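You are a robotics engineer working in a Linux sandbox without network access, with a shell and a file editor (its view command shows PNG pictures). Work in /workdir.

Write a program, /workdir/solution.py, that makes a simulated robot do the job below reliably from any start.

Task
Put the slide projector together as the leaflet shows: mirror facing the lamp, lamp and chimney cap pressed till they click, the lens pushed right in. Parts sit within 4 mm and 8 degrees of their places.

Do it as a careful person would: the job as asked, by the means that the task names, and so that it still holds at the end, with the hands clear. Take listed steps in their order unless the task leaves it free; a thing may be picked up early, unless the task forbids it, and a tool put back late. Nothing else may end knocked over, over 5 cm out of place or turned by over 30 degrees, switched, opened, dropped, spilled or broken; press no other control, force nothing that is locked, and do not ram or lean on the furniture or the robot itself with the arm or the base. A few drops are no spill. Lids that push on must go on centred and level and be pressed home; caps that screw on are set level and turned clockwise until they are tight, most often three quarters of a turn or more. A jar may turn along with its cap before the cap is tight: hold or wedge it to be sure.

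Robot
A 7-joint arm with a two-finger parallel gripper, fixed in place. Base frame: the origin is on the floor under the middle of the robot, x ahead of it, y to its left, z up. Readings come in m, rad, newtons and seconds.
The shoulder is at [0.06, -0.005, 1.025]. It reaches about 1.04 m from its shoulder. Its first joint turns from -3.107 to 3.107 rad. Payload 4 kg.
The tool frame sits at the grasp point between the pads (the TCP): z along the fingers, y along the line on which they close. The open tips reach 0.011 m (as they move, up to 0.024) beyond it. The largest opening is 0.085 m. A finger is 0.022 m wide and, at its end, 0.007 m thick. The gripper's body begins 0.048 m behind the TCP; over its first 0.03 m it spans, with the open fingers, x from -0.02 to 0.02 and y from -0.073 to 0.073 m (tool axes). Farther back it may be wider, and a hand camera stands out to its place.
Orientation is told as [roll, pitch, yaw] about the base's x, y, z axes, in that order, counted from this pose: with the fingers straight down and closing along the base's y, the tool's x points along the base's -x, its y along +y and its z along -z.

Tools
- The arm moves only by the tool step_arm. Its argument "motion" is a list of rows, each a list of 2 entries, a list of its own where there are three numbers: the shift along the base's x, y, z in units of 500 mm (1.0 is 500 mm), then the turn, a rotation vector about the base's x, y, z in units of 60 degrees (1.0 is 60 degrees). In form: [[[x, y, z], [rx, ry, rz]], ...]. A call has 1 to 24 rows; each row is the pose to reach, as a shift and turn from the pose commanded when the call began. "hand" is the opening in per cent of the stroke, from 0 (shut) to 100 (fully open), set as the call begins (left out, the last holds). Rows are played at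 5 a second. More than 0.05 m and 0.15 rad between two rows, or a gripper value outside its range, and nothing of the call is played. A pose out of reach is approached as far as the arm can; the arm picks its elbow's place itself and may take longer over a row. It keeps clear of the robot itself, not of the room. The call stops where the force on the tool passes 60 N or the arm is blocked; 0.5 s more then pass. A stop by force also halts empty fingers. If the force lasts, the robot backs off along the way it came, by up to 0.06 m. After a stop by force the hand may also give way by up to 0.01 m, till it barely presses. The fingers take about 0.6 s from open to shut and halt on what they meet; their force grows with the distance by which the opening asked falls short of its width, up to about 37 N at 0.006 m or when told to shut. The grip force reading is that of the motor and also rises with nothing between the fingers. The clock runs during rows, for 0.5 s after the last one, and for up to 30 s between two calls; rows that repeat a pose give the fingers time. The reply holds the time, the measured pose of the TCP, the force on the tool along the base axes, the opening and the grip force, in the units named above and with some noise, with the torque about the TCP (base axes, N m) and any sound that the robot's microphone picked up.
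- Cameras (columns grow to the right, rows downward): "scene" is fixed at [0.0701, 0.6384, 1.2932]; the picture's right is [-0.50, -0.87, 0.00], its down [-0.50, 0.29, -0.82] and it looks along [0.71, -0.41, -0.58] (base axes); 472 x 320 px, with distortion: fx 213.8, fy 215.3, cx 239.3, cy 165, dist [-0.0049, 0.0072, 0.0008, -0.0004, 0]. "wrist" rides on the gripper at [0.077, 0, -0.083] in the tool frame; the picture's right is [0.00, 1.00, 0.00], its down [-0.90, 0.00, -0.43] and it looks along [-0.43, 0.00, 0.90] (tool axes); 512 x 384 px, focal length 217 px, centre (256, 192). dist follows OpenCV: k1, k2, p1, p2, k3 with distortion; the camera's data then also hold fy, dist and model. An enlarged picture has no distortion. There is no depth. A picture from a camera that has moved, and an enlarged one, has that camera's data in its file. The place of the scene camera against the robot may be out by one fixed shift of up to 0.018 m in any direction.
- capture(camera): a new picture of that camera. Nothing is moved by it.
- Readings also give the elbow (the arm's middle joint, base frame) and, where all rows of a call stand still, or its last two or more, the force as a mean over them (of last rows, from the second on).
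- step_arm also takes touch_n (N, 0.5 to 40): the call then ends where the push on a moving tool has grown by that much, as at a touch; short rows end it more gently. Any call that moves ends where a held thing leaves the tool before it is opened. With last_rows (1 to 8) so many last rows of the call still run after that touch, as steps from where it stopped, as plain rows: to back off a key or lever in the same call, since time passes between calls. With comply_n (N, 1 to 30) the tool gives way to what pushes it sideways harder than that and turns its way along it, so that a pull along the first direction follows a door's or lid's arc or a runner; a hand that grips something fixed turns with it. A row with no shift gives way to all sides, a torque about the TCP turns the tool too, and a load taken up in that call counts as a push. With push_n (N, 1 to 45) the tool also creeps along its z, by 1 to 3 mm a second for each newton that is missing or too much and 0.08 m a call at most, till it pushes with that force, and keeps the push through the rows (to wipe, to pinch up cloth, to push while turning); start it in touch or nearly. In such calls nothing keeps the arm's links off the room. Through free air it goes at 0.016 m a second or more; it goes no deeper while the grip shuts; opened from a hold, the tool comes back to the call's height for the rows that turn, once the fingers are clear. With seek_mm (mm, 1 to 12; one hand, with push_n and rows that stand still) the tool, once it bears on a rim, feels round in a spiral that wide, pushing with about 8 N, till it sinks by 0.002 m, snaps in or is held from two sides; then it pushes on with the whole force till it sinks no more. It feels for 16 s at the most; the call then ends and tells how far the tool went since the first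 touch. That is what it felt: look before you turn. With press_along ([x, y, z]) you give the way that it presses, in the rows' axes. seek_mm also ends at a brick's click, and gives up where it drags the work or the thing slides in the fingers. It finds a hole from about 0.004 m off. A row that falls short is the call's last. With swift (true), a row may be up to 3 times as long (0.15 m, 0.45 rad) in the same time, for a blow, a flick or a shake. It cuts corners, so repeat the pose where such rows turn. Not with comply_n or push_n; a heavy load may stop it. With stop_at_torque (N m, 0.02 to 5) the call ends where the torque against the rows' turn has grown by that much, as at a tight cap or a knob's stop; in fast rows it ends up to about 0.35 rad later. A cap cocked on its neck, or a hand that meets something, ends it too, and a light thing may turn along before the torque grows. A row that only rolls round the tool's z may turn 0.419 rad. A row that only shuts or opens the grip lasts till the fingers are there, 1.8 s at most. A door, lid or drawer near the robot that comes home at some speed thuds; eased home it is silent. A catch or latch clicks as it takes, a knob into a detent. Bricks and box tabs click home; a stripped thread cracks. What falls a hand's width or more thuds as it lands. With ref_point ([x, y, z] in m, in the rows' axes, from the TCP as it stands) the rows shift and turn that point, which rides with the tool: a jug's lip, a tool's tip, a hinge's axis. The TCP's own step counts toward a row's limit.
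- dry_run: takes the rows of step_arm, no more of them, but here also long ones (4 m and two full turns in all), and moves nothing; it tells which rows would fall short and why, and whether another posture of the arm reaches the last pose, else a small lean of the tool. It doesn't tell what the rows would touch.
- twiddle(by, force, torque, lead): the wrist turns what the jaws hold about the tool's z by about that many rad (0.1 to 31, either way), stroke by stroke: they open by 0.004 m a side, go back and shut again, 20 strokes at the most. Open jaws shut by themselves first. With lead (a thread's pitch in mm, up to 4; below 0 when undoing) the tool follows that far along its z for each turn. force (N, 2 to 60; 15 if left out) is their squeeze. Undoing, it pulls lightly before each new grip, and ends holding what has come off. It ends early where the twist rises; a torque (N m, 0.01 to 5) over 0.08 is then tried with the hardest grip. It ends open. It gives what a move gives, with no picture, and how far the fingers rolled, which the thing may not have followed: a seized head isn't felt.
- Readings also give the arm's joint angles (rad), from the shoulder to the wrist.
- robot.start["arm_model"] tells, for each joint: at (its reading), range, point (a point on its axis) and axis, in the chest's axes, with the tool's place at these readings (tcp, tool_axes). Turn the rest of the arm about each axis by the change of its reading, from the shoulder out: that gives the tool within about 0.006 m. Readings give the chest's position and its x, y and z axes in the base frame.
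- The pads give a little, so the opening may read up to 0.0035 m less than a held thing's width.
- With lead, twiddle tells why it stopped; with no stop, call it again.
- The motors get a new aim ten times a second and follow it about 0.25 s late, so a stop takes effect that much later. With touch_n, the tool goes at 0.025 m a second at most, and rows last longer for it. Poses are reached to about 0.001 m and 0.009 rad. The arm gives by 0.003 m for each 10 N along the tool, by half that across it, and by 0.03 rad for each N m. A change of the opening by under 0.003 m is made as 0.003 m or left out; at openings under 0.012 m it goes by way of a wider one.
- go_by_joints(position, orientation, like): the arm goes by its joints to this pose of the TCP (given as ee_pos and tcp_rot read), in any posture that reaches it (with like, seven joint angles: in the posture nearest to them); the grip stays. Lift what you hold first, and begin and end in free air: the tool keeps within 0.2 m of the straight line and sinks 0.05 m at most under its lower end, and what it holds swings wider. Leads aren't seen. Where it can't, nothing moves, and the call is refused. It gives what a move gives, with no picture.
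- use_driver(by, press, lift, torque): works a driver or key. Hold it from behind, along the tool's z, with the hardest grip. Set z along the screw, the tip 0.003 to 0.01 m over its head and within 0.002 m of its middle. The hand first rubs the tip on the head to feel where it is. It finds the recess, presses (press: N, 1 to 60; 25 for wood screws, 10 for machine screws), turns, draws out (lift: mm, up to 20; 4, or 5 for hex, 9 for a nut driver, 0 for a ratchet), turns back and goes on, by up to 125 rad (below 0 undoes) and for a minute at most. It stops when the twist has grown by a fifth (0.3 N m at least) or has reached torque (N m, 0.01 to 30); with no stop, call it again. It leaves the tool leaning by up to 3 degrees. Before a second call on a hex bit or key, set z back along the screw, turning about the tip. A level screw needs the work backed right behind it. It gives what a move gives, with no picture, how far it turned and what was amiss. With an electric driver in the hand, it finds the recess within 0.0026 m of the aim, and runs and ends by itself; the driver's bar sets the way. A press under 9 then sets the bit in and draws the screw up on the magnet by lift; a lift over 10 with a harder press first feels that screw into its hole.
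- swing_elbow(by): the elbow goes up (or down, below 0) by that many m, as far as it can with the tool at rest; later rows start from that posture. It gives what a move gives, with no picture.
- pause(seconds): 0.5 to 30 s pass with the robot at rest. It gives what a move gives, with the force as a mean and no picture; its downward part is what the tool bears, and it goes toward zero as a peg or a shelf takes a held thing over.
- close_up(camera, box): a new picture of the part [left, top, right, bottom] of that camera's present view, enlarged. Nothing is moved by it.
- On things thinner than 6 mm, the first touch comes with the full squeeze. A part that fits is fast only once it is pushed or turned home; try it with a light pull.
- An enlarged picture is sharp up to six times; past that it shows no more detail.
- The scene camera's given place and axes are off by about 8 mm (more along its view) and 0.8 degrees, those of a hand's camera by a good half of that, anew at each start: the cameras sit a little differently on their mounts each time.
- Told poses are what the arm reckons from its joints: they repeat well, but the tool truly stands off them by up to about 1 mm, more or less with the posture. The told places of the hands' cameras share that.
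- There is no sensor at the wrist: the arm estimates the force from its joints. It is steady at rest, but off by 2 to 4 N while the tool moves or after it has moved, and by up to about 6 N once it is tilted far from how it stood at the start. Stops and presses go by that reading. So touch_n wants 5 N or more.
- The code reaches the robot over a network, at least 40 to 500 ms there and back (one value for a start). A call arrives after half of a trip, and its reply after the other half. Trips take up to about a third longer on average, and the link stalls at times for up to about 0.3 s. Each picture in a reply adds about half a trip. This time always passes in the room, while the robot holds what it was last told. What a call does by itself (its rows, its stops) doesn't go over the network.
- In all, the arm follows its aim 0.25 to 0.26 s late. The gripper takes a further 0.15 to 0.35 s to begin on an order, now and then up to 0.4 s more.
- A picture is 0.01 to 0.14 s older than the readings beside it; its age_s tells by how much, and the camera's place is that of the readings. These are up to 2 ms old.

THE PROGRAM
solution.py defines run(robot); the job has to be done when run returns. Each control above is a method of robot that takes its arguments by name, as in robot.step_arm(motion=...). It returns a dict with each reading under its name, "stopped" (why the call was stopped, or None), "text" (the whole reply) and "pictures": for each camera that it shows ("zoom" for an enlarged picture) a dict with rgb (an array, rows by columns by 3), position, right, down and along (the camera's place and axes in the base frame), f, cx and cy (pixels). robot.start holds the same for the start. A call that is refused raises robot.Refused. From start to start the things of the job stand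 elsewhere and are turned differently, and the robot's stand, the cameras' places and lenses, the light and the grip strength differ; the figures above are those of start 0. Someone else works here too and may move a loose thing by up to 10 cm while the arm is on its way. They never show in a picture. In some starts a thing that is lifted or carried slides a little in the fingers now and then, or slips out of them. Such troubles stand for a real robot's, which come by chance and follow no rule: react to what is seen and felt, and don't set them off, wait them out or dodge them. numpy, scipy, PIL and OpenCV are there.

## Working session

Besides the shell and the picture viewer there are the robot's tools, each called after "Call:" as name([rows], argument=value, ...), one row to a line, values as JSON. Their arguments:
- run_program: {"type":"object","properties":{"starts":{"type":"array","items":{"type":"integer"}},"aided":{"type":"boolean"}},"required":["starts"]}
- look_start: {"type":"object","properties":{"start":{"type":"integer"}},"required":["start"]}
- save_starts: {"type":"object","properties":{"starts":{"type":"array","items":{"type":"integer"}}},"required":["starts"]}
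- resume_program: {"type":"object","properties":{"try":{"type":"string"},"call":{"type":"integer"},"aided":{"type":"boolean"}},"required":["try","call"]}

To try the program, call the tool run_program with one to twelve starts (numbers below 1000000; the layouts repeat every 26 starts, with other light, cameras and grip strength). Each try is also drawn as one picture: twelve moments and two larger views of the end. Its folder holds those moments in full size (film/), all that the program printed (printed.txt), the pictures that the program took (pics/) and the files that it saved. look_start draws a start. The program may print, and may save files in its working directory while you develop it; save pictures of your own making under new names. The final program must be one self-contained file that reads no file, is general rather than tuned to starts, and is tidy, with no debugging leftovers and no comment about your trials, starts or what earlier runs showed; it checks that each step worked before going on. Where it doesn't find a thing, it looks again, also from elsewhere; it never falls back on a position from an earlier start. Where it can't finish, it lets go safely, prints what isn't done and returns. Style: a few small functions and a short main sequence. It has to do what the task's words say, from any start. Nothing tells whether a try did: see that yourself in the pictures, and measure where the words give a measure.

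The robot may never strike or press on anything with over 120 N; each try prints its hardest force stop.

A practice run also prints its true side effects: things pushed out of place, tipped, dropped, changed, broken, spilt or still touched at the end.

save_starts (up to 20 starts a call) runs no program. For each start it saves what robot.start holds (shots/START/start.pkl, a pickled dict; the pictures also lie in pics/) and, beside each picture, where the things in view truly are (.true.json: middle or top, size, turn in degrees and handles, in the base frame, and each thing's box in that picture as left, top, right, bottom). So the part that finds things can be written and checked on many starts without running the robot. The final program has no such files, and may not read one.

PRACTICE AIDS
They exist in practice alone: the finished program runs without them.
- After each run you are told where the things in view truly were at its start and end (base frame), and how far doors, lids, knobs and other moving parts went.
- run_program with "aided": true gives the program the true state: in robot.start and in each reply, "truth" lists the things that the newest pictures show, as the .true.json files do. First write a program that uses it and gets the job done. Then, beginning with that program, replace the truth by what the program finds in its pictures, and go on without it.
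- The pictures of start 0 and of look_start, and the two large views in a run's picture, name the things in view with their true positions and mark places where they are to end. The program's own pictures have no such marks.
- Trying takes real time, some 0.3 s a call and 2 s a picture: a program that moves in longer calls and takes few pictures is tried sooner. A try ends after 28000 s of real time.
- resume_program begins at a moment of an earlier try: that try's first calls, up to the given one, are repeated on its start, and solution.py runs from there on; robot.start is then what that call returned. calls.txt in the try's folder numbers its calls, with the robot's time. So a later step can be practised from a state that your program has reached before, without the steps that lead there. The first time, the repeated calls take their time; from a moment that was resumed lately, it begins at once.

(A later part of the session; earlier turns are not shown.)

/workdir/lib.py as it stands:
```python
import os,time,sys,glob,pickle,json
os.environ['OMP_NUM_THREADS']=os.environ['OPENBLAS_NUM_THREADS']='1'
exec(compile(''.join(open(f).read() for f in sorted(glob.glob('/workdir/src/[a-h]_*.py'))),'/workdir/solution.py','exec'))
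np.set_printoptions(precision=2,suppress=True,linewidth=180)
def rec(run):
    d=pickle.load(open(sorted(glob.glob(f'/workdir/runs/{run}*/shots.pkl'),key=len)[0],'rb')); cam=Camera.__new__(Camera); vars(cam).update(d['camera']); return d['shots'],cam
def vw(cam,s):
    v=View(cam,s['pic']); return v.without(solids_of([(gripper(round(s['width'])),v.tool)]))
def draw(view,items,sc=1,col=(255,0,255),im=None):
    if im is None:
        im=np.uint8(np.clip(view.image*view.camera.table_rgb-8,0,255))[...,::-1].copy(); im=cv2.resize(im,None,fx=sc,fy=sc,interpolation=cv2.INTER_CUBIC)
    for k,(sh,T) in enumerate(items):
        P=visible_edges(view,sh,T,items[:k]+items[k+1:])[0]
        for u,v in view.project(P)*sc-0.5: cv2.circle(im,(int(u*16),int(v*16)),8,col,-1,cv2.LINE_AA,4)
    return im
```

```bash
cd /workdir && cat src/e_kit.py src/g_plan.py
```

```text
# ---------------------------------------------------------------- what goes where

# The fingers close to this width round a point of the part, their tips so far past it. They close across
# the part's z or, with a roll of 90 degrees, along it. The cost tells against the grip.
Grip = namedtuple("Grip", "point width bite yaws cost roll", defaults=[0, 0])
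WEAK = 2  # the cost of a grip that takes a part to a stopover, and home only if nothing else will

ROUND, ACROSS, FACES = tuple(range(0, 360, 15)), (0, 180), (90, 270)
UPRIGHT, LYING = [np.eye(4)], [turned(Y, 90)]
ANY_SIDE = [turned(Y, angle) for angle in (0, 90, 180, 270)] + [turned(X, 90), turned(X, -90)]


@dataclass(eq=False)
class Seat:
    """A place for a part, and how deep and towards where it is open, in its holder's frame."""
    holder: object
    place: np.ndarray
    depth: float = 0
    mouth: tuple = (0, 0, 1)
    fall: float = 0  # the last stretch, which the part goes by itself

    @property
    def pose(self):
        return self.holder.pose @ self.place

    @property
    def out(self):
        return self.holder.pose[:3, :3] @ self.mouth

    @property
    def release(self):
        """The seat at the height at which the fingers let go."""
        return replace(self, place=pose(self.fall * Z) @ self.place, depth=self.depth - self.fall)

    def turns(self, angles):
        """The same seat with the part turned about its own z by each of these angles."""
        return [replace(self, place=self.place @ turned(Z, angle)) for angle in angles]


@dataclass(eq=False)
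class Thing:
    """A thing in the room. Its place is kept in its holder's frame; without a holder, it is where it was lost."""
    name: str
    shape: Shape = None
    home: Seat = None
    packing: Seat = None
    grips: tuple = ()
    crown: tuple = None  # where it is pressed, if it goes in from above
    force: float = 0  # the hardest push that it gets
    twins: tuple = (0,)  # the turns about its z that leave it as it was
    tipped: tuple = ()  # how it may end up in its home, if it is held far from its foot
    stands: tuple = ()  # the turns in which it may be stood on the table, though not steadily
    clicks: bool = False
    clicked: bool = False
    holder: object = None
    place: np.ndarray = None
    level: bool = True  # whether it stands or lies flat
    scope: float = 130  # how far from its last place it is sought first

    @property
    def pose(self):
        return self.holder.pose @ self.place if self.holder else self.place

    @property
    def body(self):
        return self.shape, self.pose

    @property
    def middle(self):
        return apply(self.pose, self.shape.middle)

    @property
    def carriers(self):
        """The thing itself, its holder, and so on down to the table or the arm."""
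        return [self] + (self.holder.carriers if isinstance(self.holder, Thing) else [self.holder])

    @property
    def nearest_home(self):
        return min(self.home.turns(self.twins), key=lambda seat: norm(seat.pose - self.pose))

    @property
    def misfit(self):
        """How far the part is from its home: across its seat and out of it (mm), and in degrees."""
        offset = inv(self.nearest_home.pose) @ self.pose
        shift = apply(offset, self.shape.middle) - self.shape.middle
        angle = np.arccos(min(offset[2, 2], 1)) if self.twins == ROUND else norm(change(np.eye(4), offset)[3:])
        return norm(shift[:2]), shift[2], angle / DEG

    @property
    def sittings(self):
        """The likely poses of a part that has been put in: right home, as proud as it seems, or tipped."""
        home, proud = self.nearest_home.pose, self.misfit[1]
        return [home, *[home @ pose(proud * Z)] * int(proud > 1.5), *[home @ T for T in self.tipped]]

    @property
    def at_home(self):
        """Whether the part has its foot in its home, straight or not."""
        foot = (inv(self.home.pose) @ self.pose)[:3, 3]
        return norm(foot[:2]) < 5 and abs(foot[2]) < self.home.depth - 2 and self.misfit[2] < 20

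    @property
    def entered(self):
        """Whether the part stands straight in its home, however deep."""
        if self.holder is not self.home.holder:
            return False
        across, out, angle = self.misfit
        return self.clicked or (across < 3 and out > -8 and angle < 6)

    @property
    def seated(self):
        return self.entered and (self.clicked if self.clicks else self.misfit[1] < 2.5)

    @property
    def settled(self):
        """Whether it lies as steadily as it can, and not upside down."""
        return self.level and steady(self.shape, self.pose) and self.pose[2, 2] > -0.5

    @property
    def lost(self):
        return not self.holder and self.place is not None

    @property
    def fallen(self):
        """Whether it is a part that has been lost, and may lie in any way."""
        return bool(self.home) and self.lost

    @property
    def in_place(self):
        return not self.home or self.entered

    @property
    def out(self):
        """The direction in which the part comes out of where it is."""
        return self.home.out if self.holder is self.home.holder else Z

    def settle(self, T, holder=None):
        self.holder = holder or self.holder
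        self.place = inv(self.holder.pose) @ T

    def lose(self):
        self.place, self.holder, self.scope = self.pose, None, Thing.scope

    def astray(self, how):
        """The trouble to raise when the thing is not as was thought. A part will then be sought anew."""
        if self.home:
            self.lose()
        return Trouble(f"the {self.name} {how}")


def kit():
    """The things that stay where they are, and the parts in the leaflet's order."""
    base, leaflet = Thing("base", BASE), Thing("leaflet", LEAFLET)
    slides, optics = Thing("slide block", SLIDE_BLOCK), Thing("optics block", OPTICS_BLOCK)

    def optic(name, shape, x, packed_x, twins=(0, 180)):
        grips = (Grip((0, 0, 54), 49.3, 9, ACROSS), Grip((0, 0, 63), 7.7, 12, FACES, 0.5),
                 *[Grip((0, 0, z), 49.3, 8, ACROSS, cost) for z, cost in ((63, 0.4), (38, 0.5), (12, 0.7))],
                 Grip((0, 0, 35), 70.3, 8, ACROSS, WEAK, 90))
        return Thing(name, shape, Seat(base, pose((x, 0, 8)), 16), Seat(optics, pose((packed_x, 0, 4)), 16),
                     grips, (0, 0, 70.3), 30, twins)

    def slide(name, y, packed_x, fall):
        grips = (Grip((0, 0, 42), 3, 15, FACES), *[Grip((0, 0, z), 50, 8, ACROSS, WEAK) for z in (42, 25)],
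                 Grip((0, 0, 25), 50, 8, ACROSS, WEAK, 90))
        return Thing(name, SLIDE, Seat(carrier, pose((0, y, 21.6)), 36, fall=fall),
                     Seat(slides, pose((packed_x, 0, 4)), 16), grips, (0, 0, 50), 10, (0, 180))

    lamp = Thing("lamp", LAMP, Seat(base, pose((-66, 0, 8.5)), 15), None,
                 (Grip((0, 0, 48), 25, 10, ROUND),), (0, 0, 71), 45, ROUND, clicks=True)
    hood = Thing("hood", HOOD, Seat(base, pose((-36.5, 0, 24)), 6), None,
                 (Grip((0, 0, 58), 79.7, 14, ACROSS), Grip((-29.6, 0, 80), 40, 8, FACES, 0.5),
                  Grip((-29.6, 0, 80), 40, 8, ROUND, WEAK)), (8, 0, 69.3), 20)
    cap = Thing("chimney cap", CAP, Seat(hood, pose((-29.6, 0, 82.5)), 8), None,
                (Grip((0, 0, 13), 48, 8, ROUND),), (0, 0, 23), 45, ROUND, clicks=True)
    carrier = Thing("slide carrier", CARRIER, Seat(base, pose((66, -31, 8)), 16), Seat(slides, pose((-75, -11, 4)), 16),
                    (Grip((0, -31, 32), 12, 12, FACES), Grip((0, -8, 54), 12, 5, FACES, 0.9),
                     Grip((0, -8, 36.7), 41.4, 10, ACROSS, WEAK, 90)), (0, 31, 28.6), 30,
                    tipped=(pose((0, -31, 32)) @ turned(X, 12) @ pose((0, 31, -32)),), stands=(turned(X, -90),))
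    lens = Thing("lens", LENS, Seat(base, pose((85.2, 0, 53.5)) @ turned(Y, 90), 39, (1, 0, 0)),
                 Seat(slides, pose((37, 0, 40.5)) @ turned(Y, 90), 10),
                 (Grip((0, 0, 52), 39.5, 16, ROUND), Grip((0, 0, 59), 39.5, 16, ROUND, 0.15)), None, 10, ROUND)
    parts = [lamp, optic("mirror", MIRROR, -100, -34, (0,)), optic("rear condenser", CONDENSER, -30, -72),
             optic("front condenser", CONDENSER, 26, 4), optic("heat filter", FILTER, -2, 42), hood, cap,
             carrier, slide("first slide", 31, -29.7, 19), slide("second slide", -31, 8.3, 10), lens]
    return [base, leaflet, slides, optics], parts


# ---------------------------------------------------------------- planning grips and ways

# A way to hold a part: the tool's pose in the part's frame, and the width between the pads.
Hold = namedtuple("Hold", "tool width cost")
Move = namedtuple("Move", "hold seat cost")


def raised(T, height):
    return pose(height * Z) @ T


def clearance(bodies, obstacles):
    """The least distance from the bodies to the obstacles and the table, as far as it matters."""
    gaps = [apply(A, shape.corners)[:, 2].min() - TABLE for shape, A in bodies]
    for (shape, A), (other, B) in product(bodies, obstacles):
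        points = apply(inv(B) @ A, shape.cloud)
        near = np.all((points > other.low - 40) & (points < other.high + 40), 1)
        if near.any():
            gap = min(other.distance(points[near]).min(), shape.distance(apply(inv(A) @ B, other.cloud)).min())
            gaps.append(gap - 12 * (other is LEAFLET))
    return min(gaps)


@lru_cache(maxsize=None)
def holds(grips, firm=True):
    """Every way to use these grips: turned, tilted, less deep or, unless firm, with a corner of the pads."""
    found = []
    for point, width, bite, yaws, cost, roll in grips:
        bites = [(0, share * bite) for share in (1, 0.7, 0.5, 0.3)]
        bites += [(side * (11 - depth), depth) for side in (-1, 1) for depth in (2, 0.4) if not firm]
        for yaw, tilt, (offset, depth) in product(yaws, range(-135, 136, 15), bites):
            frame = pose(point) @ turned(X, roll) @ turned(Z, yaw) @ DOWN @ turned(Y, tilt)
            tool = frame @ pose((offset, 0, depth - tip_depth(width)))
            found.append(Hold(tool, width, cost + 0.05 * (bite - depth + abs(offset))))
    return found


def strain(tools):
    """How awkward these tool poses are: leaning, the camera low, the arm near its limits."""
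    room = np.minimum(slack(tools), slack(raised(tools, 45)))
    slope, lean = abs(tools[..., 2, 1]), np.arccos(np.clip(-tools[..., 2, 2], -1, 1))
    cost = lean ** 2 + 2 * slope ** 2 + np.maximum(-tools[..., 2, 0], 0) + 2 * np.maximum(0.4 - room, 0)
    return np.where((room > 0.05) & (slope < 0.6) & (lean < 1.5), cost, np.inf)


def approach(tool):
    """The way, as nearly up as can be, by which the open fingers leave what is between them."""
    return unit(Z - tool[:3, 1] * tool[2, 1])


def openings(width):
    """The openings to try round this width, the widest first. The jaws would overshoot a small one."""
    return [np.clip(width + extra, 16, FULL_OPENING) for extra in (14, 8, 4)]


def opening(tool, width, obstacles):
    """The widest opening with which the hand can come to this pose and leave it, or None."""
    if clearance([(hand(round(width)), tool)], []) > 0.8:
        for wide in openings(width):
            shape = hand(int(np.ceil(wide)))
            if all(clearance([(shape, pose(gap * approach(tool)) @ tool)], obstacles) > 1.4 for gap in (0, 20, 45)):
                return wide
    return None


def way_out(shape, T, hold, out, obstacles):
    """How far a held part has to go from T in this direction to be in the clear, or None."""
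    for gap in range(12, 130, 6):
        at = pose(gap * out) @ T
        if slack(at @ hold.tool) < 0.03 or clearance([(hand(round(hold.width)), at @ hold.tool)], obstacles) < 1.4:
            break
        if gap > 20 and clearance([(shape, at)], obstacles) > 7:
            return gap
    return None


def choose(shape, options, start, seats, obstacles, whim):
    """The easiest move, if any, by which one of the holds takes a part from its start to one of the seats.

    The start is None if the part is held already. The first seat is preferred. Whim adds
    chance to the choice, so that a step that failed is tried in another way.
    """
    def fits(hold, at):
        return (opening(at.pose @ hold.tool, hold.width, obstacles + [(shape, at.pose)])
                and way_out(shape, at.pose, hold, at.out, obstacles))

    tools, liftable = np.array([hold.tool for hold in options]), {}
    costs = strain(np.array([seat.pose for seat in seats]) @ tools[:, None]) + 0.8 * (np.arange(len(seats)) > 0)
    costs += np.array([hold.cost + RANDOM.uniform(0, whim) for hold in options])[:, None]
    if start is not None:
        costs += strain(start.pose @ tools)[:, None]
    for i, j in zip(*np.unravel_index(np.argsort(costs, None)[:np.isfinite(costs).sum()], costs.shape)):
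        if i not in liftable:
            liftable[i] = start is None or fits(options[i], start)
        if liftable[i] and fits(options[i], seats[j]):
            return Move(options[i], seats[j], costs[i, j])
    return None


def carried(load, T):
    return [(shape, T @ place) for shape, place in load]


def passable(poses, load, obstacles, margin):
    """Whether the arm can take the load through the poses, this far off things, or less just over the ends."""
    steps = path(poses, 12)
    limits = [clearance(carried(load, T), obstacles) - 1 + 0.3 * norm((steps - T)[:, :2, 3], axis=1)
              for T in (poses[0], poses[-1])]
    return (slack(steps).min() > min(0.02, slack(poses[0]) - 0.02)
            and all(clearance(carried(load, T), obstacles) > min(margin, *near) for T, *near in zip(steps, *limits)))


def above(T, load, obstacles, extra=0):
    """A pose over T, drawn in or leant as the reach demands, from which the load passes over everything."""
    top = max(apply(B, shape.corners)[:, 2].max() for shape, B in obstacles if shape is not LEAFLET)
    (lean, yaw), outward = lean_and_yaw(T), turned(Z, azimuth(T[:3, 3]))[:3, 0]
    changes = product((0, 20, 50, 100, 200), (0, 5, 10, 20), (0, 0.2, 0.5, 1))
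    for pull, tip, ease in sorted(changes, key=lambda sizes: np.dot(sizes, (1, 3, 100))):
        over = pose(T[:3, 3] - pull * outward, (1 - ease) * lean + tip * DEG * np.cross(outward, Z))
        over = over @ pose(turn=yaw * Z) @ DOWN
        lowest = min(apply(A, shape.corners)[:, 2].min() for shape, A in carried(load, over))
        over = raised(over, max(top + 20 + extra - lowest, 0))
        if (slack(over) > 0.1 and clearance(carried(load, over), obstacles) > 15
                and passable([T, over], load, obstacles, 8)):
            return over
    raise Trouble("there is no room over the work")


def drawn_in(T, share):
    """T, brought near to the robot, with this share of its lean."""
    lean, yaw = lean_and_yaw(T)
    place = SHOULDER + (450 + 130 * share * norm(lean)) * turned(Z, azimuth(T[:3, 3]))[:3, 0]
    return pose((*place[:2], T[2, 3] + 20), share * lean) @ pose(turn=yaw * Z) @ DOWN


def route(start, goal, load, obstacles):
    """The poses by which the load gets from start to goal without touching anything, tilted as little as may be."""
    sideways = norm((goal - start)[:2, 3])
    hemmed_in = sideways > 15 and min(clearance(carried(load, T), obstacles) for T in (start, goal)) < 8
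    if not hemmed_in and passable([start, goal], load, obstacles, 8 if sideways < 90 else 25):
        return [goal]
    for extras, share in product([(0, 30), (70, 130)], (None, 1, 0)):
        for extra in extras:
            first, last = (above(T, load, obstacles, extra) for T in (start, goal))
            vias = [first, last] if share is None else [first, drawn_in(first, share), drawn_in(last, share), last]
            if passable(vias, load, obstacles, 15):
                return [*vias, goal]
    raise Trouble("there is no clear way")
```

```bash
cd /workdir && cat src/h_steps.py
```

```text
# ---------------------------------------------------------------- doing the work

ATTEMPTS, MOVES, ROUNDS = 8, 6, 3
STAGES = 5, 7, 8, 11  # after how many parts the work is looked over
NEAR_BOX, PAD_BOX = [96, 84, 416, 324], [128, 192, 384, 384]
LOOKOUTS = [(520, -270, 1230, 20), (640, -180, 1250, 32), (640, 180, 1250, 32), (520, 270, 1230, 20)]


class Builder:
    """Looks at the table and handles the parts."""

    def __init__(self, robot):
        self.robot, self.arm, self.scene = robot, Arm(robot), Scene()
        self.camera = Camera(robot.start["pictures"]["wrist"], self.arm.pose)
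        self.sample, self.taken_at, self.whim, self.pulls = None, None, 0, 0

    @property
    def held(self):
        return next((part for part in self.scene.parts if part.holder is self.arm), None)

    @property
    def load(self):
        """The bodies that move with the tool, in its frame."""
        held = [(self.held.shape, self.held.place)] if self.held else []
        return [(hand(round(self.arm.width)), np.eye(4))] + held

    def picture(self, box=None):
        if box:
            return self.robot.close_up(camera="wrist", box=box)["pictures"]["zoom"]
        return self.robot.capture(camera="wrist")["pictures"]["wrist"]

    def view(self, picture, held=()):
        """A picture with the gripper and these held bodies blanked out."""
        view = View(self.camera, picture)
        return view.without(solids_of(carried([(gripper(round(self.arm.width)), np.eye(4)), *held], view.tool)))

    def look(self, box=NEAR_BOX):
        view = self.view(self.picture(box))
        self.arm.pose = view.tool
        return view

    def travel(self, goal):
        """Goes to a pose by a clear way, the last stretch gently."""
        *vias, goal = route(self.arm.aim, goal, self.load, self.scene.standing())
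        if norm((goal - (vias or [self.arm.aim])[-1])[:3, 3]) > 120:
            vias.append(glide((vias or [self.arm.aim])[-1], goal, 10)[-8])
        if vias:
            self.arm.move(*vias)
        self.arm.move(goal, touch_n=14)

    def viewpoint(self, T, thing):
        """The first pose at or round T from which the thing shows well, or else the best."""
        scene, sights = self.scene, []
        view = self.sample.without(solids_of([(gripper(round(self.arm.width)), self.sample.tool)]))
        shifts = [0 * X] + [gap * side for gap in (50, 100, 160) for side in circle(8)]
        for yaw, shift in product((0, 50, -50, 100, -100), shifts):
            tool = nudge(T, np.r_[shift, yaw * DEG * Z])
            if not sights or (slack(tool) > 0.1 and clearance(carried(self.load, tool), scene.standing()) > 15):
                others = carried(self.load[1:], tool) + scene.standing(thing)
                sights.append((visibility(view.seen_from(tool), scene.group(thing), thing.pose, others), tool))
                if sights[-1][0] > 0.15 * thing.shape.size:
                    break
        return max(sights, key=lambda sight: sight[0])[1]

    def fly(self, T):
        self.arm.move(*route(self.arm.aim, T, self.load, self.scene.standing()))

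    def hover(self, T, thing):
        """Goes high over a pose, or to where the thing shows better, and looks round."""
        over = above(T, self.load, self.scene.standing())
        self.fly(self.viewpoint(over, thing.carriers[-2]) if thing else over)
        self.arm.raise_elbow()
        view = self.look(None)
        self.scene.watch(view)
        if thing:
            self.scene.track(view, thing)
        return view

    def survey(self):
        """Looks over the whole table from above; gives the views."""
        if not self.held:
            self.arm.grip(FULL_OPENING)
        pictures = []
        for *place, lean in LOOKOUTS:
            place = place + self.whim * RANDOM.uniform(-40, 40, 3)
            tool = facing(place, lean, 180) @ pose(-self.camera.told[:3, 3])
            if not pictures:
                self.arm.swing_to(tool)
            self.arm.move(tool)
            pictures.append(self.picture())
        self.camera.balance(pictures)
        self.sample = View(self.camera, pictures[0])
        return [self.view(picture, self.load[1:]) for picture in pictures]

    def look_round(self, point, box=None):
        """Views of what is round a point, from three sides."""
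        views, depth = [], max(apply(T, shape.corners)[:, 2].max() for shape, T in self.load)
        for yaw in (100, 180, 260):
            tools = [facing(point, lean, yaw) @ pose(-(130 + depth) * Z) for lean in (10, 20, 30, 40, 50)]
            tool = next((tool for tool in tools if slack(tool) > 0.15), None)
            if tool is not None:
                self.fly(above(tool, self.load, self.scene.standing()))
                views.append(self.view(self.picture(box), self.load[1:]))
        return views

    def take_stock(self, views):
        """Finds whatever has moved or is missing, looking closely where a part was last seen."""
        scene = self.scene
        scene.check(views)
        for thing in sorted(scene.things, key=lambda thing: -thing.shape.size):
            if not thing.holder:
                close = self.look_round((*thing.middle[:2], TABLE + 50)) if thing.fallen else []
                needed = thing is scene.base or any(thing in part.carriers for part in scene.parts)
                if not scene.find(views + close, thing) and needed:
                    thing.scope += 500
                    raise Trouble(f"the {thing.name} is not in sight")

    def get_bearings(self):
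        """Finds the camera's true place on the hand, and everything on the table."""
        scene, views = self.scene, self.survey()
        pad_view = View(self.camera, self.picture(PAD_BOX))
        find_pads(pad_view)
        scene.map_table(views)
        scene.find(views, scene.leaflet)
        if not scene.find(views, scene.base):
            raise Trouble("the base is not in sight")
        close = self.look_round(apply(scene.base.pose, DECK * Z), NEAR_BOX)
        scene.base.settle(calibrate(pad_view, views + close, scene.base.pose))
        for view in close:
            scene.track(view, scene.base)
        self.take_stock(views)

    def best_move(self, part, start, seats, firm):
        """The easiest move of the part into one of the seats, from where it is or from another seat."""
        homeward = seats[0].holder is part.home.holder
        options = [hold for hold in holds(part.grips, firm) if hold.cost < WEAK or not (firm and homeward)]
        if start is self.held:
            start, options = None, [Hold(inv(part.place), self.arm.width, 0)]
        return choose(part.shape, options, start, seats, self.scene.standing(part), self.whim)

    def stopovers(self, part):
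        """Seats in which the part can be put down to be taken anew: in its packing, on end, or flat on the table."""
        scene = self.scene
        yield part.packing.turns((0, 180)) if part.packing and part.packing.holder.holder else []
        flat = [turn for turn in ANY_SIDE if steady(part.shape, turn)]
        flat = sorted(flat, key=lambda turn: -turn[2, :3] @ part.pose[2, :3])[:1 if part.settled else 2]
        for turns in part.stands, flat:
            yield [Seat(scene.table, pose(spot) @ turned(Z, yaw) @ resting(part.shape, turn))
                   for spot in scene.free_spots(part) for yaw in ROUND[::2] for turn in turns]

    def best_stopover(self, part, seats, firm):
        """The easiest move to one of the seats, which are given with the cost of going on from them."""
        moves = [move._replace(cost=move.cost + onward + 3 * (move.hold.cost >= WEAK) * twist(part.pose, seat.pose))
                 for seat, onward in seats.items() if (move := self.best_move(part, part, [seat], firm))]
        return min(moves, key=lambda move: move.cost, default=None)

    def plan(self, part, firm):
        """The part's next move: home, or to a stopover from which it can get home, or at least to lie flat.

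        Unless the plan has to be firm, the grip may be slight and a flat part may go in half turned.
        """
        goals = part.home.release.turns((0,) if firm and part.twins != ROUND else part.twins)
        if move := self.best_move(part, part, goals, firm):
            return move
        for seats in self.stopovers(part):
            useful = {seat: 2 * move.cost for seat in seats if (move := self.best_move(part, seat, goals, firm))}
            if move := self.best_stopover(part, useful, firm):
                return move
            goals += useful
        return None if firm or part.settled else self.best_stopover(part, dict.fromkeys(seats, 0), firm)

    def grasp(self, thing, hold):
        """Closes the fingers on a thing with this hold."""
        arm, scene, up = self.arm, self.scene, approach(thing.pose @ hold.tool)

        def tool(gap):
            return pose(gap * up) @ thing.pose @ hold.tool

        self.hover(tool(30), thing)
        arm.grip(opening(tool(0), hold.width, scene.standing()) or openings(hold.width)[-1])
        self.travel(tool(30))
        scene.track(self.look(), thing)
        flat = thing.middle[2] < TABLE + 3  # then the fingertips have to brush the table
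        arm.move(tool(22), tool(-2 * flat), touch_n=10)
        arm.grip(0)

    def let_go(self, *but):
        """Opens the fingers as far as there is room, and draws them off."""
        arm = self.arm
        arm.grip(opening(arm.pose, arm.width, self.scene.standing(*but)) or openings(arm.width)[-1])
        arm.move(pose(40 * approach(arm.pose)) @ arm.aim, stride=12)

    def pick(self, part, hold):
        """Takes the part with this hold and lifts it clear."""
        arm, scene = self.arm, self.scene
        self.grasp(part, hold)
        if abs(arm.width - hold.width) > 1.5 + 0.08 * hold.width:
            self.let_go(part)
            raise part.astray("is not between the fingers")
        out, part.holder, part.place, self.taken_at = part.out, arm, inv(hold.tool), arm.aim
        gap = way_out(part.shape, part.pose, hold, out, scene.standing()) or 45
        arm.move(pose(gap * out) @ arm.aim, stride=8)

    def put_back(self):
        """Lowers whatever the fingers hold to where they took it, and lets go."""
        arm, part = self.arm, self.held
        self.travel(raised(self.taken_at, 70))
        arm.reach(self.taken_at, touch_n=6)
        part.lose()
        self.let_go()

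    def check_hold(self, views, expected):
        """Sees how far the part has slipped in the fingers, by views that have different things behind it."""
        views, down = [view.seen_from(np.eye(4)) for view in views], -self.taken_at[2, :3]
        shape, lever, sag = self.held.shape, expected[:3, 3], pose(turn=np.arctan2(down[0], down[2]) * Y)
        slid = fit(views, shape, expected, spread((0.7, 0.3, 2.5), (0.5, 0.7, 0.5), sag, lever), widths=(1, 3))
        swung = fit(views, shape, expected, spread((4, 0.3, 4), (0.5, 8, 0.5), sag, lever), widths=(1, 2))
        seen = swung if swung.agreement > slid.agreement + 0.2 else slid
        if views[1:] and seen.agreement < 0.24:
            self.put_back()
            raise Trouble("the part has turned in the fingers")
        self.held.place = seen.pose

    def put(self, part, seat):
        """Carries the held part to a seat, pushes it in and lets go."""
        arm, scene = self.arm, self.scene

        def tool(gap):
            return pose(gap * seat.out) @ seat.pose @ inv(part.place)

        holder = seat.holder if seat.depth else None
        gap = way_out(part.shape, seat.pose, Hold(inv(part.place), arm.width, 0), seat.out, scene.standing())
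        if not gap:
            raise Trouble(f"the {part.name} has shifted in the fingers")
        gripped, views = part.place, [self.hover(tool(gap), holder)]
        self.check_hold(views, gripped)
        self.travel(tool(gap))
        views.append(self.look())
        self.check_hold(views, gripped)
        if holder:
            scene.track(views[-1], holder)
        arm.move(tool(seat.depth + 4), touch_n=8)
        self.insert(part, seat)
        proud = (part.pose - seat.pose)[:3, 3] @ seat.out if seat.depth else 0
        part.settle(pose(proud * seat.out) @ seat.pose, seat.holder)
        part.level = part.shape is not LENS or seat.depth > 0
        self.let_go(part)

    def insert(self, part, seat):
        """Pushes the held part into the seat, feeling for the way in if it lands on the rim."""
        arm, out = self.arm, seat.out

        def gap():
            return (part.pose - seat.pose)[:3, 3] @ out

        def advance(force):
            arm.reach(pose(-(gap() + 2) * out) @ arm.aim, touch_n=force)

        def seek():
            if gap() > inside:
                arm.push(-out, 10, rows=2, seek_mm=4)
                arm.ease(out)

        def home():
            return arm.clicks > clicks or gap() < (-9 if part.clicks else 0.3)

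        clicks, halfway = arm.clicks, max(seat.depth / 2, 3)
        inside = max(seat.depth - 4.5, halfway)
        advance(7)
        if not seat.depth:
            return
        if gap() > halfway and not part.tipped:
            advance(11)
        seek()
        offset = inv(seat.pose) @ part.pose
        if part.tipped and offset[2, 2] < np.cos(5 * DEG):  # the far end of its foot is still on the rim
            upright = pose((apply(offset, part.crown)[0], -1.2, seat.depth + 1))
            arm.move(seat.pose @ upright @ inv(part.place), stride=4)
            advance(7)
            seek()
        if gap() < inside and part.crown:
            arm.press(-out, 10 if part.tipped else min(part.force, 30), home)
        elif gap() < inside:
            advance(part.force)
        part.clicked = part.clicks and arm.clicks > clicks
        if not (part.clicked or -9 - seat.fall < gap() < halfway):
            arm.move(pose((seat.depth + 15 - gap()) * out) @ arm.aim, stride=8)
            raise Trouble(f"the {part.name} does not go in")
        if seat.fall and gap() < -3:
            arm.move(pose(-gap() * out) @ arm.aim, stride=4)

    def hold_on(self, thing, grip):
        """The easiest hold with this grip on a thing that stays where it is."""
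        options = holds((grip,))
        costs = strain(thing.pose @ [hold.tool for hold in options]) + [hold.cost for hold in options]
        for i in np.argsort(costs)[:np.isfinite(costs).sum()]:
            if opening(thing.pose @ options[i].tool, grip.width, self.scene.standing()):
                return options[i]
        raise Trouble(f"the fingers cannot get at the {thing.name}")

    def press(self, part):
        """Presses a part home with the shut fingertips."""
        arm, scene = self.arm, self.scene
        hold = self.hold_on(part, Grip(tuple(part.crown + 3 * Z), 0, 0, ROUND))
        arm.grip(0)
        self.travel(raised(part.pose @ hold.tool, 20))
        scene.track(self.look(), part.holder)
        arm.move(raised(part.pose @ hold.tool, 8))
        arm.reach(raised(arm.aim, -35), touch_n=6)
        clicks, home = arm.clicks, apply(part.home.pose, part.crown)[2]

        def proud():
            return apply(arm.pose, gripper(0).corners)[:, 2].min() - home

        arm.press(-Z, part.force, lambda: arm.clicks > clicks if part.clicks else proud() < 1)
        part.clicked |= arm.clicks > clicks
        part.settle(raised(part.pose, proud() - part.misfit[1]))
        arm.move(raised(arm.aim, 40), stride=12)
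        if not part.entered:
            raise part.astray("is not under the fingers")
        self.inspect(part)

    def far_off(self, part, pulls):
        """Whether the part's home is near the end of the reach, and the base may be drawn in once more."""
        return not self.held and self.pulls < pulls and norm((part.home.pose[:3, 3] - SHOULDER)[:2]) > 680

    def draw_base_nearer(self):
        """Slides the base a little towards the robot by its standard."""
        arm, base = self.arm, self.scene.base
        self.pulls += 1
        self.grasp(base, self.hold_on(base, Grip((108, 0, 76), 51.2, 8, ACROSS)))
        place = inv(arm.pose) @ base.pose
        arm.move(pose(-26 * turned(Z, azimuth(base.pose[:3, 3]))[:3, 0]) @ arm.aim, stride=4)
        base.settle(pose((arm.pose @ place - base.pose)[:3, 3] * (1, 1, 0)) @ base.pose)
        self.let_go(base)
        self.hover(arm.aim, base)

    def inspect(self, part):
        """Sees how a part sits in its home, from more sides if it seems not to be right in."""
        scene, views = self.scene, [self.look()]
        scene.track(views[0], part.holder)
        guesses = part.sittings
        freedom = spread((0.7, 0.7, 1.5), 1.5, guesses[0])
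        scene.follow(views, part, guesses, freedom, 0.1)
        if not part.clicked and np.any(np.abs(part.misfit) > (2, 2.5, 4)):
            scene.follow(views + self.look_round(part.middle, NEAR_BOX), part, guesses, freedom, 0.1)

    def advance(self, part):
        """Takes a part a step nearer to its home."""
        if self.arm.bent_back and not self.held:
            self.rise()
            self.arm.swing_to(facing(self.arm.aim[:3, 3], 0, 180))
        move = self.plan(part, True) or (not self.far_off(part, 2) and self.plan(part, False))
        if not move and self.far_off(part, 5 if self.whim else 2):
            return self.draw_base_nearer()
        if not move and self.held:
            self.put_back()
        if not move:
            raise part.astray("cannot be brought home from where it is")
        if not self.held:
            self.pick(part, move.hold)
        self.put(part, move.seat)
        if move.seat.holder is part.home.holder:
            self.inspect(part)
            if not part.entered:
                raise part.astray("sits askew")

    def install(self, part):
        """Brings one part home."""
        for _ in range(MOVES):
            if not part.entered:
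                self.advance(part)
        if part.entered and not part.seated:
            (self.press if part.crown else self.advance)(part)
        if not part.seated:
            raise Trouble(f"the {part.name} is not right home")
        part.place = part.nearest_home.place

    def rise(self):
        """Takes the hand up and out of the work."""
        arm, obstacles = self.arm, self.scene.standing()
        try:
            over = above(arm.aim, self.load, obstacles, 40) if obstacles else arm.aim
        except Trouble:
            over = raised(arm.aim, 100)
        arm.reach(over)
        arm.move(drawn_in(raised(arm.aim, SHOULDER[2] + 30 - arm.aim[2, 3]), 0))

    def recover(self, attempt):
        """Looks afresh at what the hand holds and where everything is; now and then it tries a new grip."""
        if self.held:
            self.arm.grip(0)
            if self.arm.width < 1.5:
                self.held.lose()
            elif attempt % 3 == 0:
                self.put_back()
        self.rise()
        if self.scene.top is not None:
            probes.cache_clear()
            self.take_stock(self.survey())

    def persist(self, step, *args):
        """Does a step, and after a trouble looks round and tries it again in another way."""
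        for attempt in range(ATTEMPTS):
            self.whim = min(0.3 * max(attempt - 1, 0), 1)
            try:
                if attempt:
                    self.recover(attempt)
                return step(*args)
            except (Trouble, ValueError, self.robot.Refused) as trouble:
                print(f"Trouble: {trouble}")
        raise Trouble("it failed too often")

    def look_over(self):
        """Checks from three sides that what has been put in is still there, and right home."""
        scene, views = self.scene, self.look_round(apply(self.scene.base.pose, DECK * Z))
        self.take_stock(views)
        for part in scene.parts:
            if part.holder is part.home.holder:
                guesses = part.sittings
                scene.follow(views, part, guesses, spread((0.5, 0.5, 1.2), 0.8, guesses[0]), 0)

    def assemble(self, parts):
        """Puts in those of the parts that are not home, till a look over the work finds that all are."""
        for _ in range(ROUNDS):
            for part in parts:
                if not part.seated:
                    self.persist(self.install, part)
            self.persist(self.look_over)
            if all(part.seated for part in parts):
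                break

    def stand_clear(self):
        """Empties the hand, if need be, and takes it away from the work."""
        for step in [self.put_back] * bool(self.held) + [self.rise]:
            with suppress(Trouble, self.robot.Refused):
                step()


def run(robot):
    builder = Builder(robot)
    parts = builder.scene.parts
    with suppress(Trouble):
        builder.persist(builder.get_bearings)
        for count in STAGES:
            builder.assemble(parts[:count])
    builder.stand_clear()
    left = ", ".join(part.name for part in parts if not part.seated)
    print(f"Not in place: {left}." if left else "The projector is put together.")
```

```bash
cd /workdir && sed -n 60,120p runs/047_start5/log.txt | cut -c1-220; cat t7.py; cat fr.py; cat t6.py
```

```text
  #27 77.2s 5 [ 620.2 -172.9 1138.5] [  0.  32. 163.] F [ 2.1  0.5 -0.1] w 85.3 J [-0.4  0.3 -0.2  1.4  0.1  0.9 -0.1]
  #28 pic
  #29 80.3s 10 [ 619.4  174.6 1139.1] [   0.   32. -162.] F [ 2.2 -0.6 -0.6] w 85.3 J [-0.   0.3 -0.4  1.4  0.2  0.9 -0.1]
  #30 pic
  #31 82.3s 5 [ 481.2  248.6 1126.6] [   0.   20. -149.] F [ 1.7 -0.7 -0.5] w 85.3 J [ 0.1  0.2 -0.5  1.5  0.2  1.2 -0.1]
  #32 pic
   /survey 
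    find base 0 True 0.52 level err [ 0.  -0.4  0.4] yaw 0.3 tilt 0.1/0 0.7s
    find leaflet 0 True 0.63 level  0.3s
    find slide block 0 True 0.34 level err [-0.2 -0.4 -4.5] yaw -0.3 tilt 0.1/0 0.4s
    find optics block 0 True 0.34 level err [ 1.3  0.3 -0.2] yaw 0.0 tilt 0.0/0 0.3s
    find lamp 0 True 0.40 level err [ 0.6 -0.6 -0.4] yaw 36.3 tilt 89.9/90 0.3s
    find chimney cap 0 True 0.55 level err [-0.1 -0.2  0.2] yaw -125.0 tilt 0.1/0 0.3s
  #33 89.1s 12 [631.8 389.3 928.1] [-10.   2. 134.] F [ 1.1  0.3 -0.3] w 85.3 J [ 0.5  0.9 -0.2  0.8  0.1  1.2 -1.5]
  #34 pic
  #35 92.4s 11 [632.8 389.  929.1] [  -0.   10. -146.] F [ 0.9 -0.3 -0.5] w 85.3 J [ 0.4  0.9 -0.4  0.8  0.4  1.3 -0.2]
  #36 pic
  #37 95.8s 11 [632.6 388.7 929.1] [ 10.   2. -66.] F [1.4 0.2 0.7] w 85.3 J [ 0.4  1.  -0.7  0.8  0.6  1.3  1.1]
  #38 pic
    find hood 1 False 0.11   23.1s
  !! TROUBLE the hood is not in sight
  PRINT Trouble: the hood is not in sight
   recover
  #39 120.4s 2 [632.5 388.8 929.1] [ 10.   2. -66.] F [1.3 0.1 0.8] w 85.3 J [ 0.4  1.  -0.7  0.8  0.6  1.3  1.1]
  #40 122.9s 9 [ 432.1  252.7 1075.7] [  0.   0. -66.] F [ 1.1 -0.6 -1.2] w 85.3 J [ 0.1  0.5 -0.9  1.3  0.3  1.5  1.1]
   survey
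  #41 124.0s 2 hand=100.0 [ 432.5  252.9 1075.4] [  0.   0. -66.] F [ 1.2 -0.7 -1.3] w 85.3 J [ 0.1  0.5 -0.9  1.3  0.3  1.5  1.1]
  #42 128.0s go_by_joints [ 470.9 -256.6 1127.5] [ -0.  20. 148.] F [ 2.   1.8 -0.3] w 85.3 J [-0.6  0.2 -0.1  1.5  0.   1.2 -0. ]
  #43 129.1s 2 [ 472.2 -255.9 1126.9] [  0.  20. 148.] F [1.5 1.5 0.3] w 85.3 J [-0.6  0.2 -0.1  1.5  0.   1.1 -0. ]
  #44 pic
  #45 131.2s 6 [ 612.6 -171.6 1144.2] [  0.  32. 163.] F [ 1.  -0.2  0.3] w 85.3 J [-0.4  0.3 -0.2  1.4  0.1  0.9 -0.1]
  #46 pic
  #47 134.3s 10 [ 622.   181.8 1135.7] [   0.   32. -162.] F [1.2 0.6 0.2] w 85.3 J [ 0.   0.3 -0.4  1.4  0.2  0.9 -0.1]
  #48 pic
  #49 136.5s 5 [ 482.6  259.3 1121.2] [   0.   20. -149.] F [ 1.8  0.  -1. ] w 85.3 J [ 0.2  0.2 -0.5  1.5  0.2  1.1 -0.1]
  #50 pic
   /survey 
    find base 0 True 0.52 level err [ 0.2 -0.5  0.4] yaw 0.3 tilt 0.1/0 0.8s
    find leaflet 0 True 0.63 level  0.4s
    find slide block 0 True 0.34 level err [-0.1 -0.4 -4.5] yaw -0.4 tilt 0.0/0 0.5s
    find optics block 0 True 0.30 level err [ 1.5  0.3 -0.2] yaw 0.0 tilt 0.0/0 0.3s
    find lamp 0 True 0.36 level err [ 0.8 -0.6 -0.4] yaw 35.2 tilt 89.9/90 0.4s
    find chimney cap 0 True 0.58 level err [ 0.2 -0.3  0.2] yaw -125.1 tilt 0.1/0 0.3s
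  #51 143.6s 12 [632.3 389.2 928. ] [-10.   2. 134.] F [ 0.8 -0.3  0.5] w 85.3 J [ 0.5  0.9 -0.2  0.8  0.1  1.2 -1.5]
  #52 pic
  #53 147.0s 11 [632.6 389.1 928.4] [   0.   10. -146.] F [ 0.6 -0.3  0.6] w 85.3 J [ 0.4  0.9 -0.4  0.8  0.4  1.3 -0.2]
  #54 pic
  #55 150.3s 11 [632.5 389.1 928.9] [ 10.   2. -66.] F [ 0.5  0.8 -0.4] w 85.3 J [ 0.4  1.  -0.7  0.8  0.6  1.3  1.1]
  #56 pic
    find hood 1 True 0.29 level err [ 0.4  0.1 -0.5] yaw 179.6 tilt 0.0/0 27.5s
   /recover 
== hood  (205s real)
   plan hood True (79.7, 0.0, array([ 0.,  0., -1.]), 'base', np.float64(0.34)) 0.2s
   pick
  #57 181.3s 11 [661.4 324.7 860.1] [0. 0. 2.] F [ 1.1  0.2 -0.1] w 85.3 J [ 0.3  1.2 -0.8  0.6  0.7  1.5  2.4]
  #58 183.1s swing_elbow by=0.2 [661.3 325.  860.7] [0. 0. 1.] F [ 1.3  0.2 -0.6] w 85.3 J [ 0.4  1.1 -0.4  0.6  0.3  1.4  2.6] out of reach, approached as far as the arm can: row 1
  #59 pic
      fit 0.64 [-0.4  0.9 -0.  -0.  -0.   0.1] 106 lamp
      fit 0.29 [ 0.2  0.4 -0.  -0.  -0.   0.3] 130 lamp
      fit 0.29 [ 0.2  0.4 -0.  -0.  -0.   0.3] 130 lamp
      fit 0.64 [-0.4  0.9 -0.  -0.  -0.   0.1] 106 lamp
from fr import *
# lists all the sightings of one recorded search: t7.py RUN name call
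run,name,call=sys.argv[1],sys.argv[2],int(sys.argv[3])
for n,c,h,mk in finds(run):
    if n==name and c==call:
        sc,views,th,tr=mk(); print([(t['centre'],t['yaw'],t['tilt']) for t in tr])
        vs,shape=[sc.backdrop(v,th) for v in views],sc.group(th); out=[]
        for seen,holder,level in sc.sightings(vs,th):
            m=apply(seen.pose,shape.middle)
            out.append((merit(vs,shape,seen),seen.agreement,m.round(),np.degrees(np.arccos(seen.pose[2,2].clip(-1,1))).round(),round(apply(seen.pose,shape.corners)[:,2].min()-TABLE,1),getattr(holder,'name',level)))
        for o in sorted(out,key=lambda o:-o[0])[:12]: print('%.2f %.2f'%o[:2],*o[2:])
# replays recorded finds: from fr import *
from lib import *
import lib
TN={'base':'projector base','leaflet':'projector leaflet','hood':'lamp hood','lamp':'projector lamp','mirror':'lamp mirror','lens':'projection lens','rear condenser':'condenser lens','front condenser':'condenser lens','first slide':'mountain slide','second slide':'mountain slide'}
def finds(run):
    d=pickle.load(open(f'runs/{run}/shots.pkl','rb')); cam=Camera.__new__(Camera); vars(cam).update(d['camera']); S={s['call']:s for s in d['shots']}
    for f in d['finds']:
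        def make(f=f):
            cam.mount,cam.table_rgb=f['mount'],f['rgb']; sc=Scene(); sc.top=f['top']; P={t.name:t for t in sc.things}; P['table']=sc.table; P['arm']=SimpleNamespace(pose=pose((0,0,3000))); P[None]=None
            for n,(h,place,level,last,clicked) in f['state'].items(): t=P[n]; t.holder,t.place,t.level,t.clicked=P[h],(pose(last-t.shape.middle) if h is None and last is not None else place),level,clicked
            views=[]
            for c,bits in f['views']:
                v=View(cam,S[c]['pic']); v.clear=np.unpackbits(bits).reshape(v.clear.shape); views.append(v)
            truth=[t for c,_ in f['views'] for t in S[c]['truth'] if t['name']==TN.get(f['name'],f['name'])]
            return sc,views,P[f['name']],list({tuple(t['centre']):t for t in truth}.values())
        yield f['name'],f['call'],f['state'][f['name']][0],make
from fr import *
# replays the recorded searches for lost parts
for run in sys.argv[1:]:
    seen=set(); o=''
    for n,c,h,mk in finds(run):
        if h is not None or c<30 or n=='leaflet' or n in seen: continue
        sc,views,th,tr=mk(); seen.add(n)
        if not th.home: continue
        t0=time.time(); _m=lib.merit; log=[]
        def mm(v,sh,s): r=_m(v,sh,s); log.append(r); return r
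        lib.merit=mm; r=sc.find(views,th); lib.merit=_m
        o+=f' {n[:3]}{n.split()[-1][:3]}#{c}:{log[-1]:.2f}'
        if r and tr:
            m=apply(th.pose,th.shape.middle); t=min(tr,key=lambda t:norm(np.array(t['centre'])*1e3-m)); e=norm(np.array(t['centre'])*1e3-m); tl=np.degrees(np.arccos(min(1,th.pose[2,2])))
            if e>2.5 or (abs(tl-t['tilt'])>4 and n!='lens'): o+=f"(e{e:.0f} t{tl:.0f}/{t['tilt']} {getattr(th.holder,'name',th.level)})"
        elif not r: o+='(NONE)'
    print(run,o,flush=True)
```

```bash
cd /workdir && cat dbg.py; cat ed.py; cat aim.py
```

```text
# ======== debug harness
import builtins, pickle, time, traceback, os
_log=open('log.txt','w'); _t0=time.time()
np.set_printoptions(precision=1,suppress=True,linewidth=200)
def log(*a): builtins.print(*a,file=_log,flush=True)
D=SimpleNamespace(truth=[],n=0,shots=[],b=None,view=None,calls=0)
TN={'base':'projector base','leaflet':'projector leaflet','hood':'lamp hood','lamp':'projector lamp','mirror':'lamp mirror','lens':'projection lens','rear condenser':'condenser lens','front condenser':'condenser lens','first slide':'mountain slide','second slide':'mountain slide'}
def terr(th):
    c=[t for t in D.truth if t['name']==TN.get(th.name,th.name)]
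    if not c or not th.carriers[-1]: return ''
    m=apply(th.pose,th.shape.middle); t=min(c,key=lambda t:norm(np.array(t['centre'])*1e3-m))
    yw=np.degrees(np.arctan2(th.pose[1,0],th.pose[0,0]))
    return f"err {m-np.array(t['centre'])*1e3} yaw {(yw-t['yaw']+180)%360-180:.1f} tilt {np.degrees(np.arccos(min(1,th.pose[2,2]))):.1f}/{t['tilt']}"
class Spy:
    def __init__(s,r): s._r=r; s.start=r.start; s.Refused=r.Refused
    def __getattr__(s,name):
        def call(**k):
            r=getattr(s._r,name)(**k); D.calls+=1
            if r.get('pictures'):
                D.truth=r.get('truth') or []; p=list(r['pictures'].values())[0]
                D.shots.append(dict(call=D.calls,pic=p,truth=D.truth,width=D.b.arm.width,tool=D.b.arm.pose))
                log(f'  #{D.calls} pic', *[l for l in r['text'].split('\n') if 'heard' in l])
            else:
                skip=('time_s','ee_pos','tcp_rot','contact_force','torque','grip_width','grasp_force','joint angles','elbow','chest position','chest axes','mean force')
                extra=[l for l in r['text'].split('\n') if l.split(':')[0] not in skip and not l.startswith('joints allow')]
                o={a:(np.round(b,1) if not isinstance(b,str) else b) for a,b in k.items() if a not in('motion','position','orientation','like','press_along')}
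                log(f"  #{D.calls} {r['time_s']}s {name if name!='step_arm' else len(k['motion'])}",*[f'{a}={b}' for a,b in o.items()],np.array(r['ee_pos'])*1e3,np.degrees(r['tcp_rot']).round(),'F',np.array(r['contact_force']),'w',round(r['grip_width']*1e3,1),'J',np.array(r['joint angles']),*extra)
            return r
        return call
def wrap(cls,name,after=None,before=None):
    f=getattr(cls,name)
    def g(self,*a,**k):
        if before: before(self,*a)
        t=time.process_time(); r=f(self,*a,**k)
        if after: after(self,r,time.process_time()-t,*a)
        return r
    setattr(cls,name,g)
_fit=fit; D.finds=[]; D.merits=[]
def fit(views,shape,T,freedom,others=(),tries=4,widths=(1,)):
    r=_fit(views,shape,T,freedom,others,tries,widths)
    if len(widths)>1 and (widths[1]==3 or r.agreement>D.last+0.2):
        D.last=r.agreement
        D.shots[-1].setdefault('fits',[]).append((getattr(D,'what',''),T,r[0],r.agreement,freedom))
        log(f'      fit {r.agreement:.2f}',change(T,r[0])*[1,1,1,57.3,57.3,57.3],r.count,D.what)
    return r
_merit=merit
def merit(views,shape,seen):
    r=_merit(views,shape,seen); D.merits.append((r,seen)); D.merit=r; return r
def _state():
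    if D.shots: D.shots[-1]['things']={t.name:(t.pose,getattr(t.holder,'name','arm' if t.holder is D.b.arm else 'table')) for t in D.b.scene.things if t.carriers[-1]}; D.shots[-1]['mount']=D.b.camera.mount
def _vb(self,views,th,*a): D.verbose=1; D.what=th.name; _state()
def _va(self,r,t,view,th,*a): D.verbose=0; log(f'    seen {th.name}',terr(th),f'{t:.1f}s'); _state()
wrap(Scene,'follow',_va,_vb)
def _true_in_hand(th):
    c=[t for t in D.truth if t['name']==TN.get(th.name,th.name)]
    if not c: return ''
    m=apply(th.pose,th.shape.middle); t=min(c,key=lambda t:norm(np.array(t['centre'])*1e3-m))
    return np.array(apply(inv(D.b.arm.pose),np.array(t['centre'])*1e3))
def _hb(self,views,exp): D.what=self.held.name; _state()
def _ha(self,r,t,views,exp):
    th=self.held; tr=_true_in_hand(th); _state()
    if len(tr): log(f'    hold {th.name} slid',tr-apply(exp,th.shape.middle),'err',apply(th.place,th.shape.middle)-tr,terr(th)[-24:])
wrap(Builder,'check_hold',_ha,_hb)
_vi=View.__init__
def _vinit(self,cam,pic): _vi(self,cam,pic); self.call=next((s['call'] for s in D.shots if s['pic'] is pic),None)
View.__init__=_vinit
def _fb(sc,views,th):
    D.merits=[]; D.merit=0; D.lost=not th.holder
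    D.finds.append(dict(name=th.name,call=D.calls,views=[(v.call,np.packbits(v.clear)) for v in views],top=sc.top,mount=D.b.camera.mount,rgb=D.b.camera.table_rgb,
        state={t.name:(getattr(t.holder,'name','arm' if t.holder is D.b.arm else 'table' if t.holder else None),t.place,t.level,None,t.clicked) for t in sc.things}))
def _fa(sc,r,t,views,th):
    if r:
        calls=[v.call for v in views]; D.truth=[x for s in D.shots if s['call'] in calls for x in s['truth']]
    log(f'    find {th.name} {int(D.lost)} {r} {D.merit:.2f}',getattr(th.holder,'name','level' if th.level else 'LOOSE') if r else '',terr(th) if r else '',f'{t:.1f}s')
wrap(Scene,'find',_fa,_fb)
wrap(Builder,'get_bearings',lambda s,r,t: log('   mount',change(s.camera.told,s.camera.mount)*[1,1,1,573,573,573],s.scene.base.pose[:3,3]))
wrap(Builder,'plan',lambda s,r,t,part,firm: log(f'   plan {part.name} {firm}',r and (r.hold.width,r.hold.cost,r.hold.tool[:3,2].round(2),getattr(r.seat.holder,'name','table'),round(r.cost,2)),f'{t:.1f}s'))
wrap(Builder,'install',lambda s,r,t,part: log(f'  INSTALLED {part.name}',D.mis,part.clicked),lambda s,part: log(f'== {part.name}  ({time.time()-_t0:.0f}s real)'))
for _n in ('look_over','pick','put','insert','press','survey','recover','pinch','draw_base_nearer','inspect'):
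    if hasattr(Builder,_n): wrap(Builder,_n,(lambda n: lambda s,r,t,*a: log(f'   /{n}',np.array(a[0].misfit) if a and n in('insert','press','pinch') else ''))(_n),(lambda n: lambda s,*a: log(f'   {n}'))(_n))
wrap(Builder,'inspect',lambda s,r,t,p: setattr(D,'mis',np.array(p.misfit)))
def print(*a):
    import sys
    if isinstance(sys.exc_info()[1],ValueError): log(traceback.format_exc())
    log('  PRINT',*a)
_init=Builder.__init__
def _i(self,robot): D.b=self; _init(self,robot)
Builder.__init__=_i
_ti=Trouble.__init__
def _tinit(self,*a): log('  !! TROUBLE',*a); _ti(self,*a)
Trouble.__init__=_tinit
_run=run
def run(robot):
    try: _run(Spy(robot))
    except Exception: log(traceback.format_exc()); builtins.print('CRASH',traceback.format_exc()[-60:])
    finally:
        log(f'end {time.time()-_t0:.0f}s real, cpu {time.process_time():.0f} rss {__import__("resource").getrusage(0).ru_maxrss//1024}')
        pickle.dump(dict(shots=D.shots,finds=D.finds,camera=D.b.camera and vars(D.b.camera)),open('shots.pkl','wb'))
def sub(f,a,b):
    f=f if '.' in f else __import__('glob').glob(f'src/{f}_*.py')[0]
    s=open(f).read(); assert s.count(a)==1,(f,s.count(a),a); open(f,'w').write(s.replace(a,b))
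def between(f,a,b,new):
    f=f if '.' in f else __import__('glob').glob(f'src/{f}_*.py')[0]
    s=open(f).read(); i=s.index(a); j=s.index(b,i+1) if b else len(s); open(f,'w').write(s[:i]+new+s[j:])

# ======== practice: insert with deliberate aiming errors
_ch=Builder.check_hold; D.off=None
def _ch2(self,views,exp):
    _ch(self,views,exp)
    if D.off is not None and views[1:]: self.held.place=self.held.place@pose((-D.off[0],-D.off[1],0))
Builder.check_hold=_ch2
def _run(robot):
    b=Builder(robot); b.persist(b.get_bearings); P={p.name:p for p in b.scene.parts}
    b.persist(b.install,P['hood'])
    for name,offs in PLAN:
        part=P[name]
        for off in offs:
            log(f'== {name} {off}'); D.off=off
            try: b.advance(part); res='ok'
            except Trouble as t: res=str(t)
            D.off=None; log('  RESULT',name,off,res,terr(part)[-14:])
            if res!='ok': b.recover(1)
            b.persist(b.install,part)
    b.rise()
PLAN=[('slide carrier',[(0,1.6),(2,0),(-2,1),(0,-2)]),('second slide',[(0,2.2),(0,-2.2),(1.5,3),(0,-3.3)])]
```

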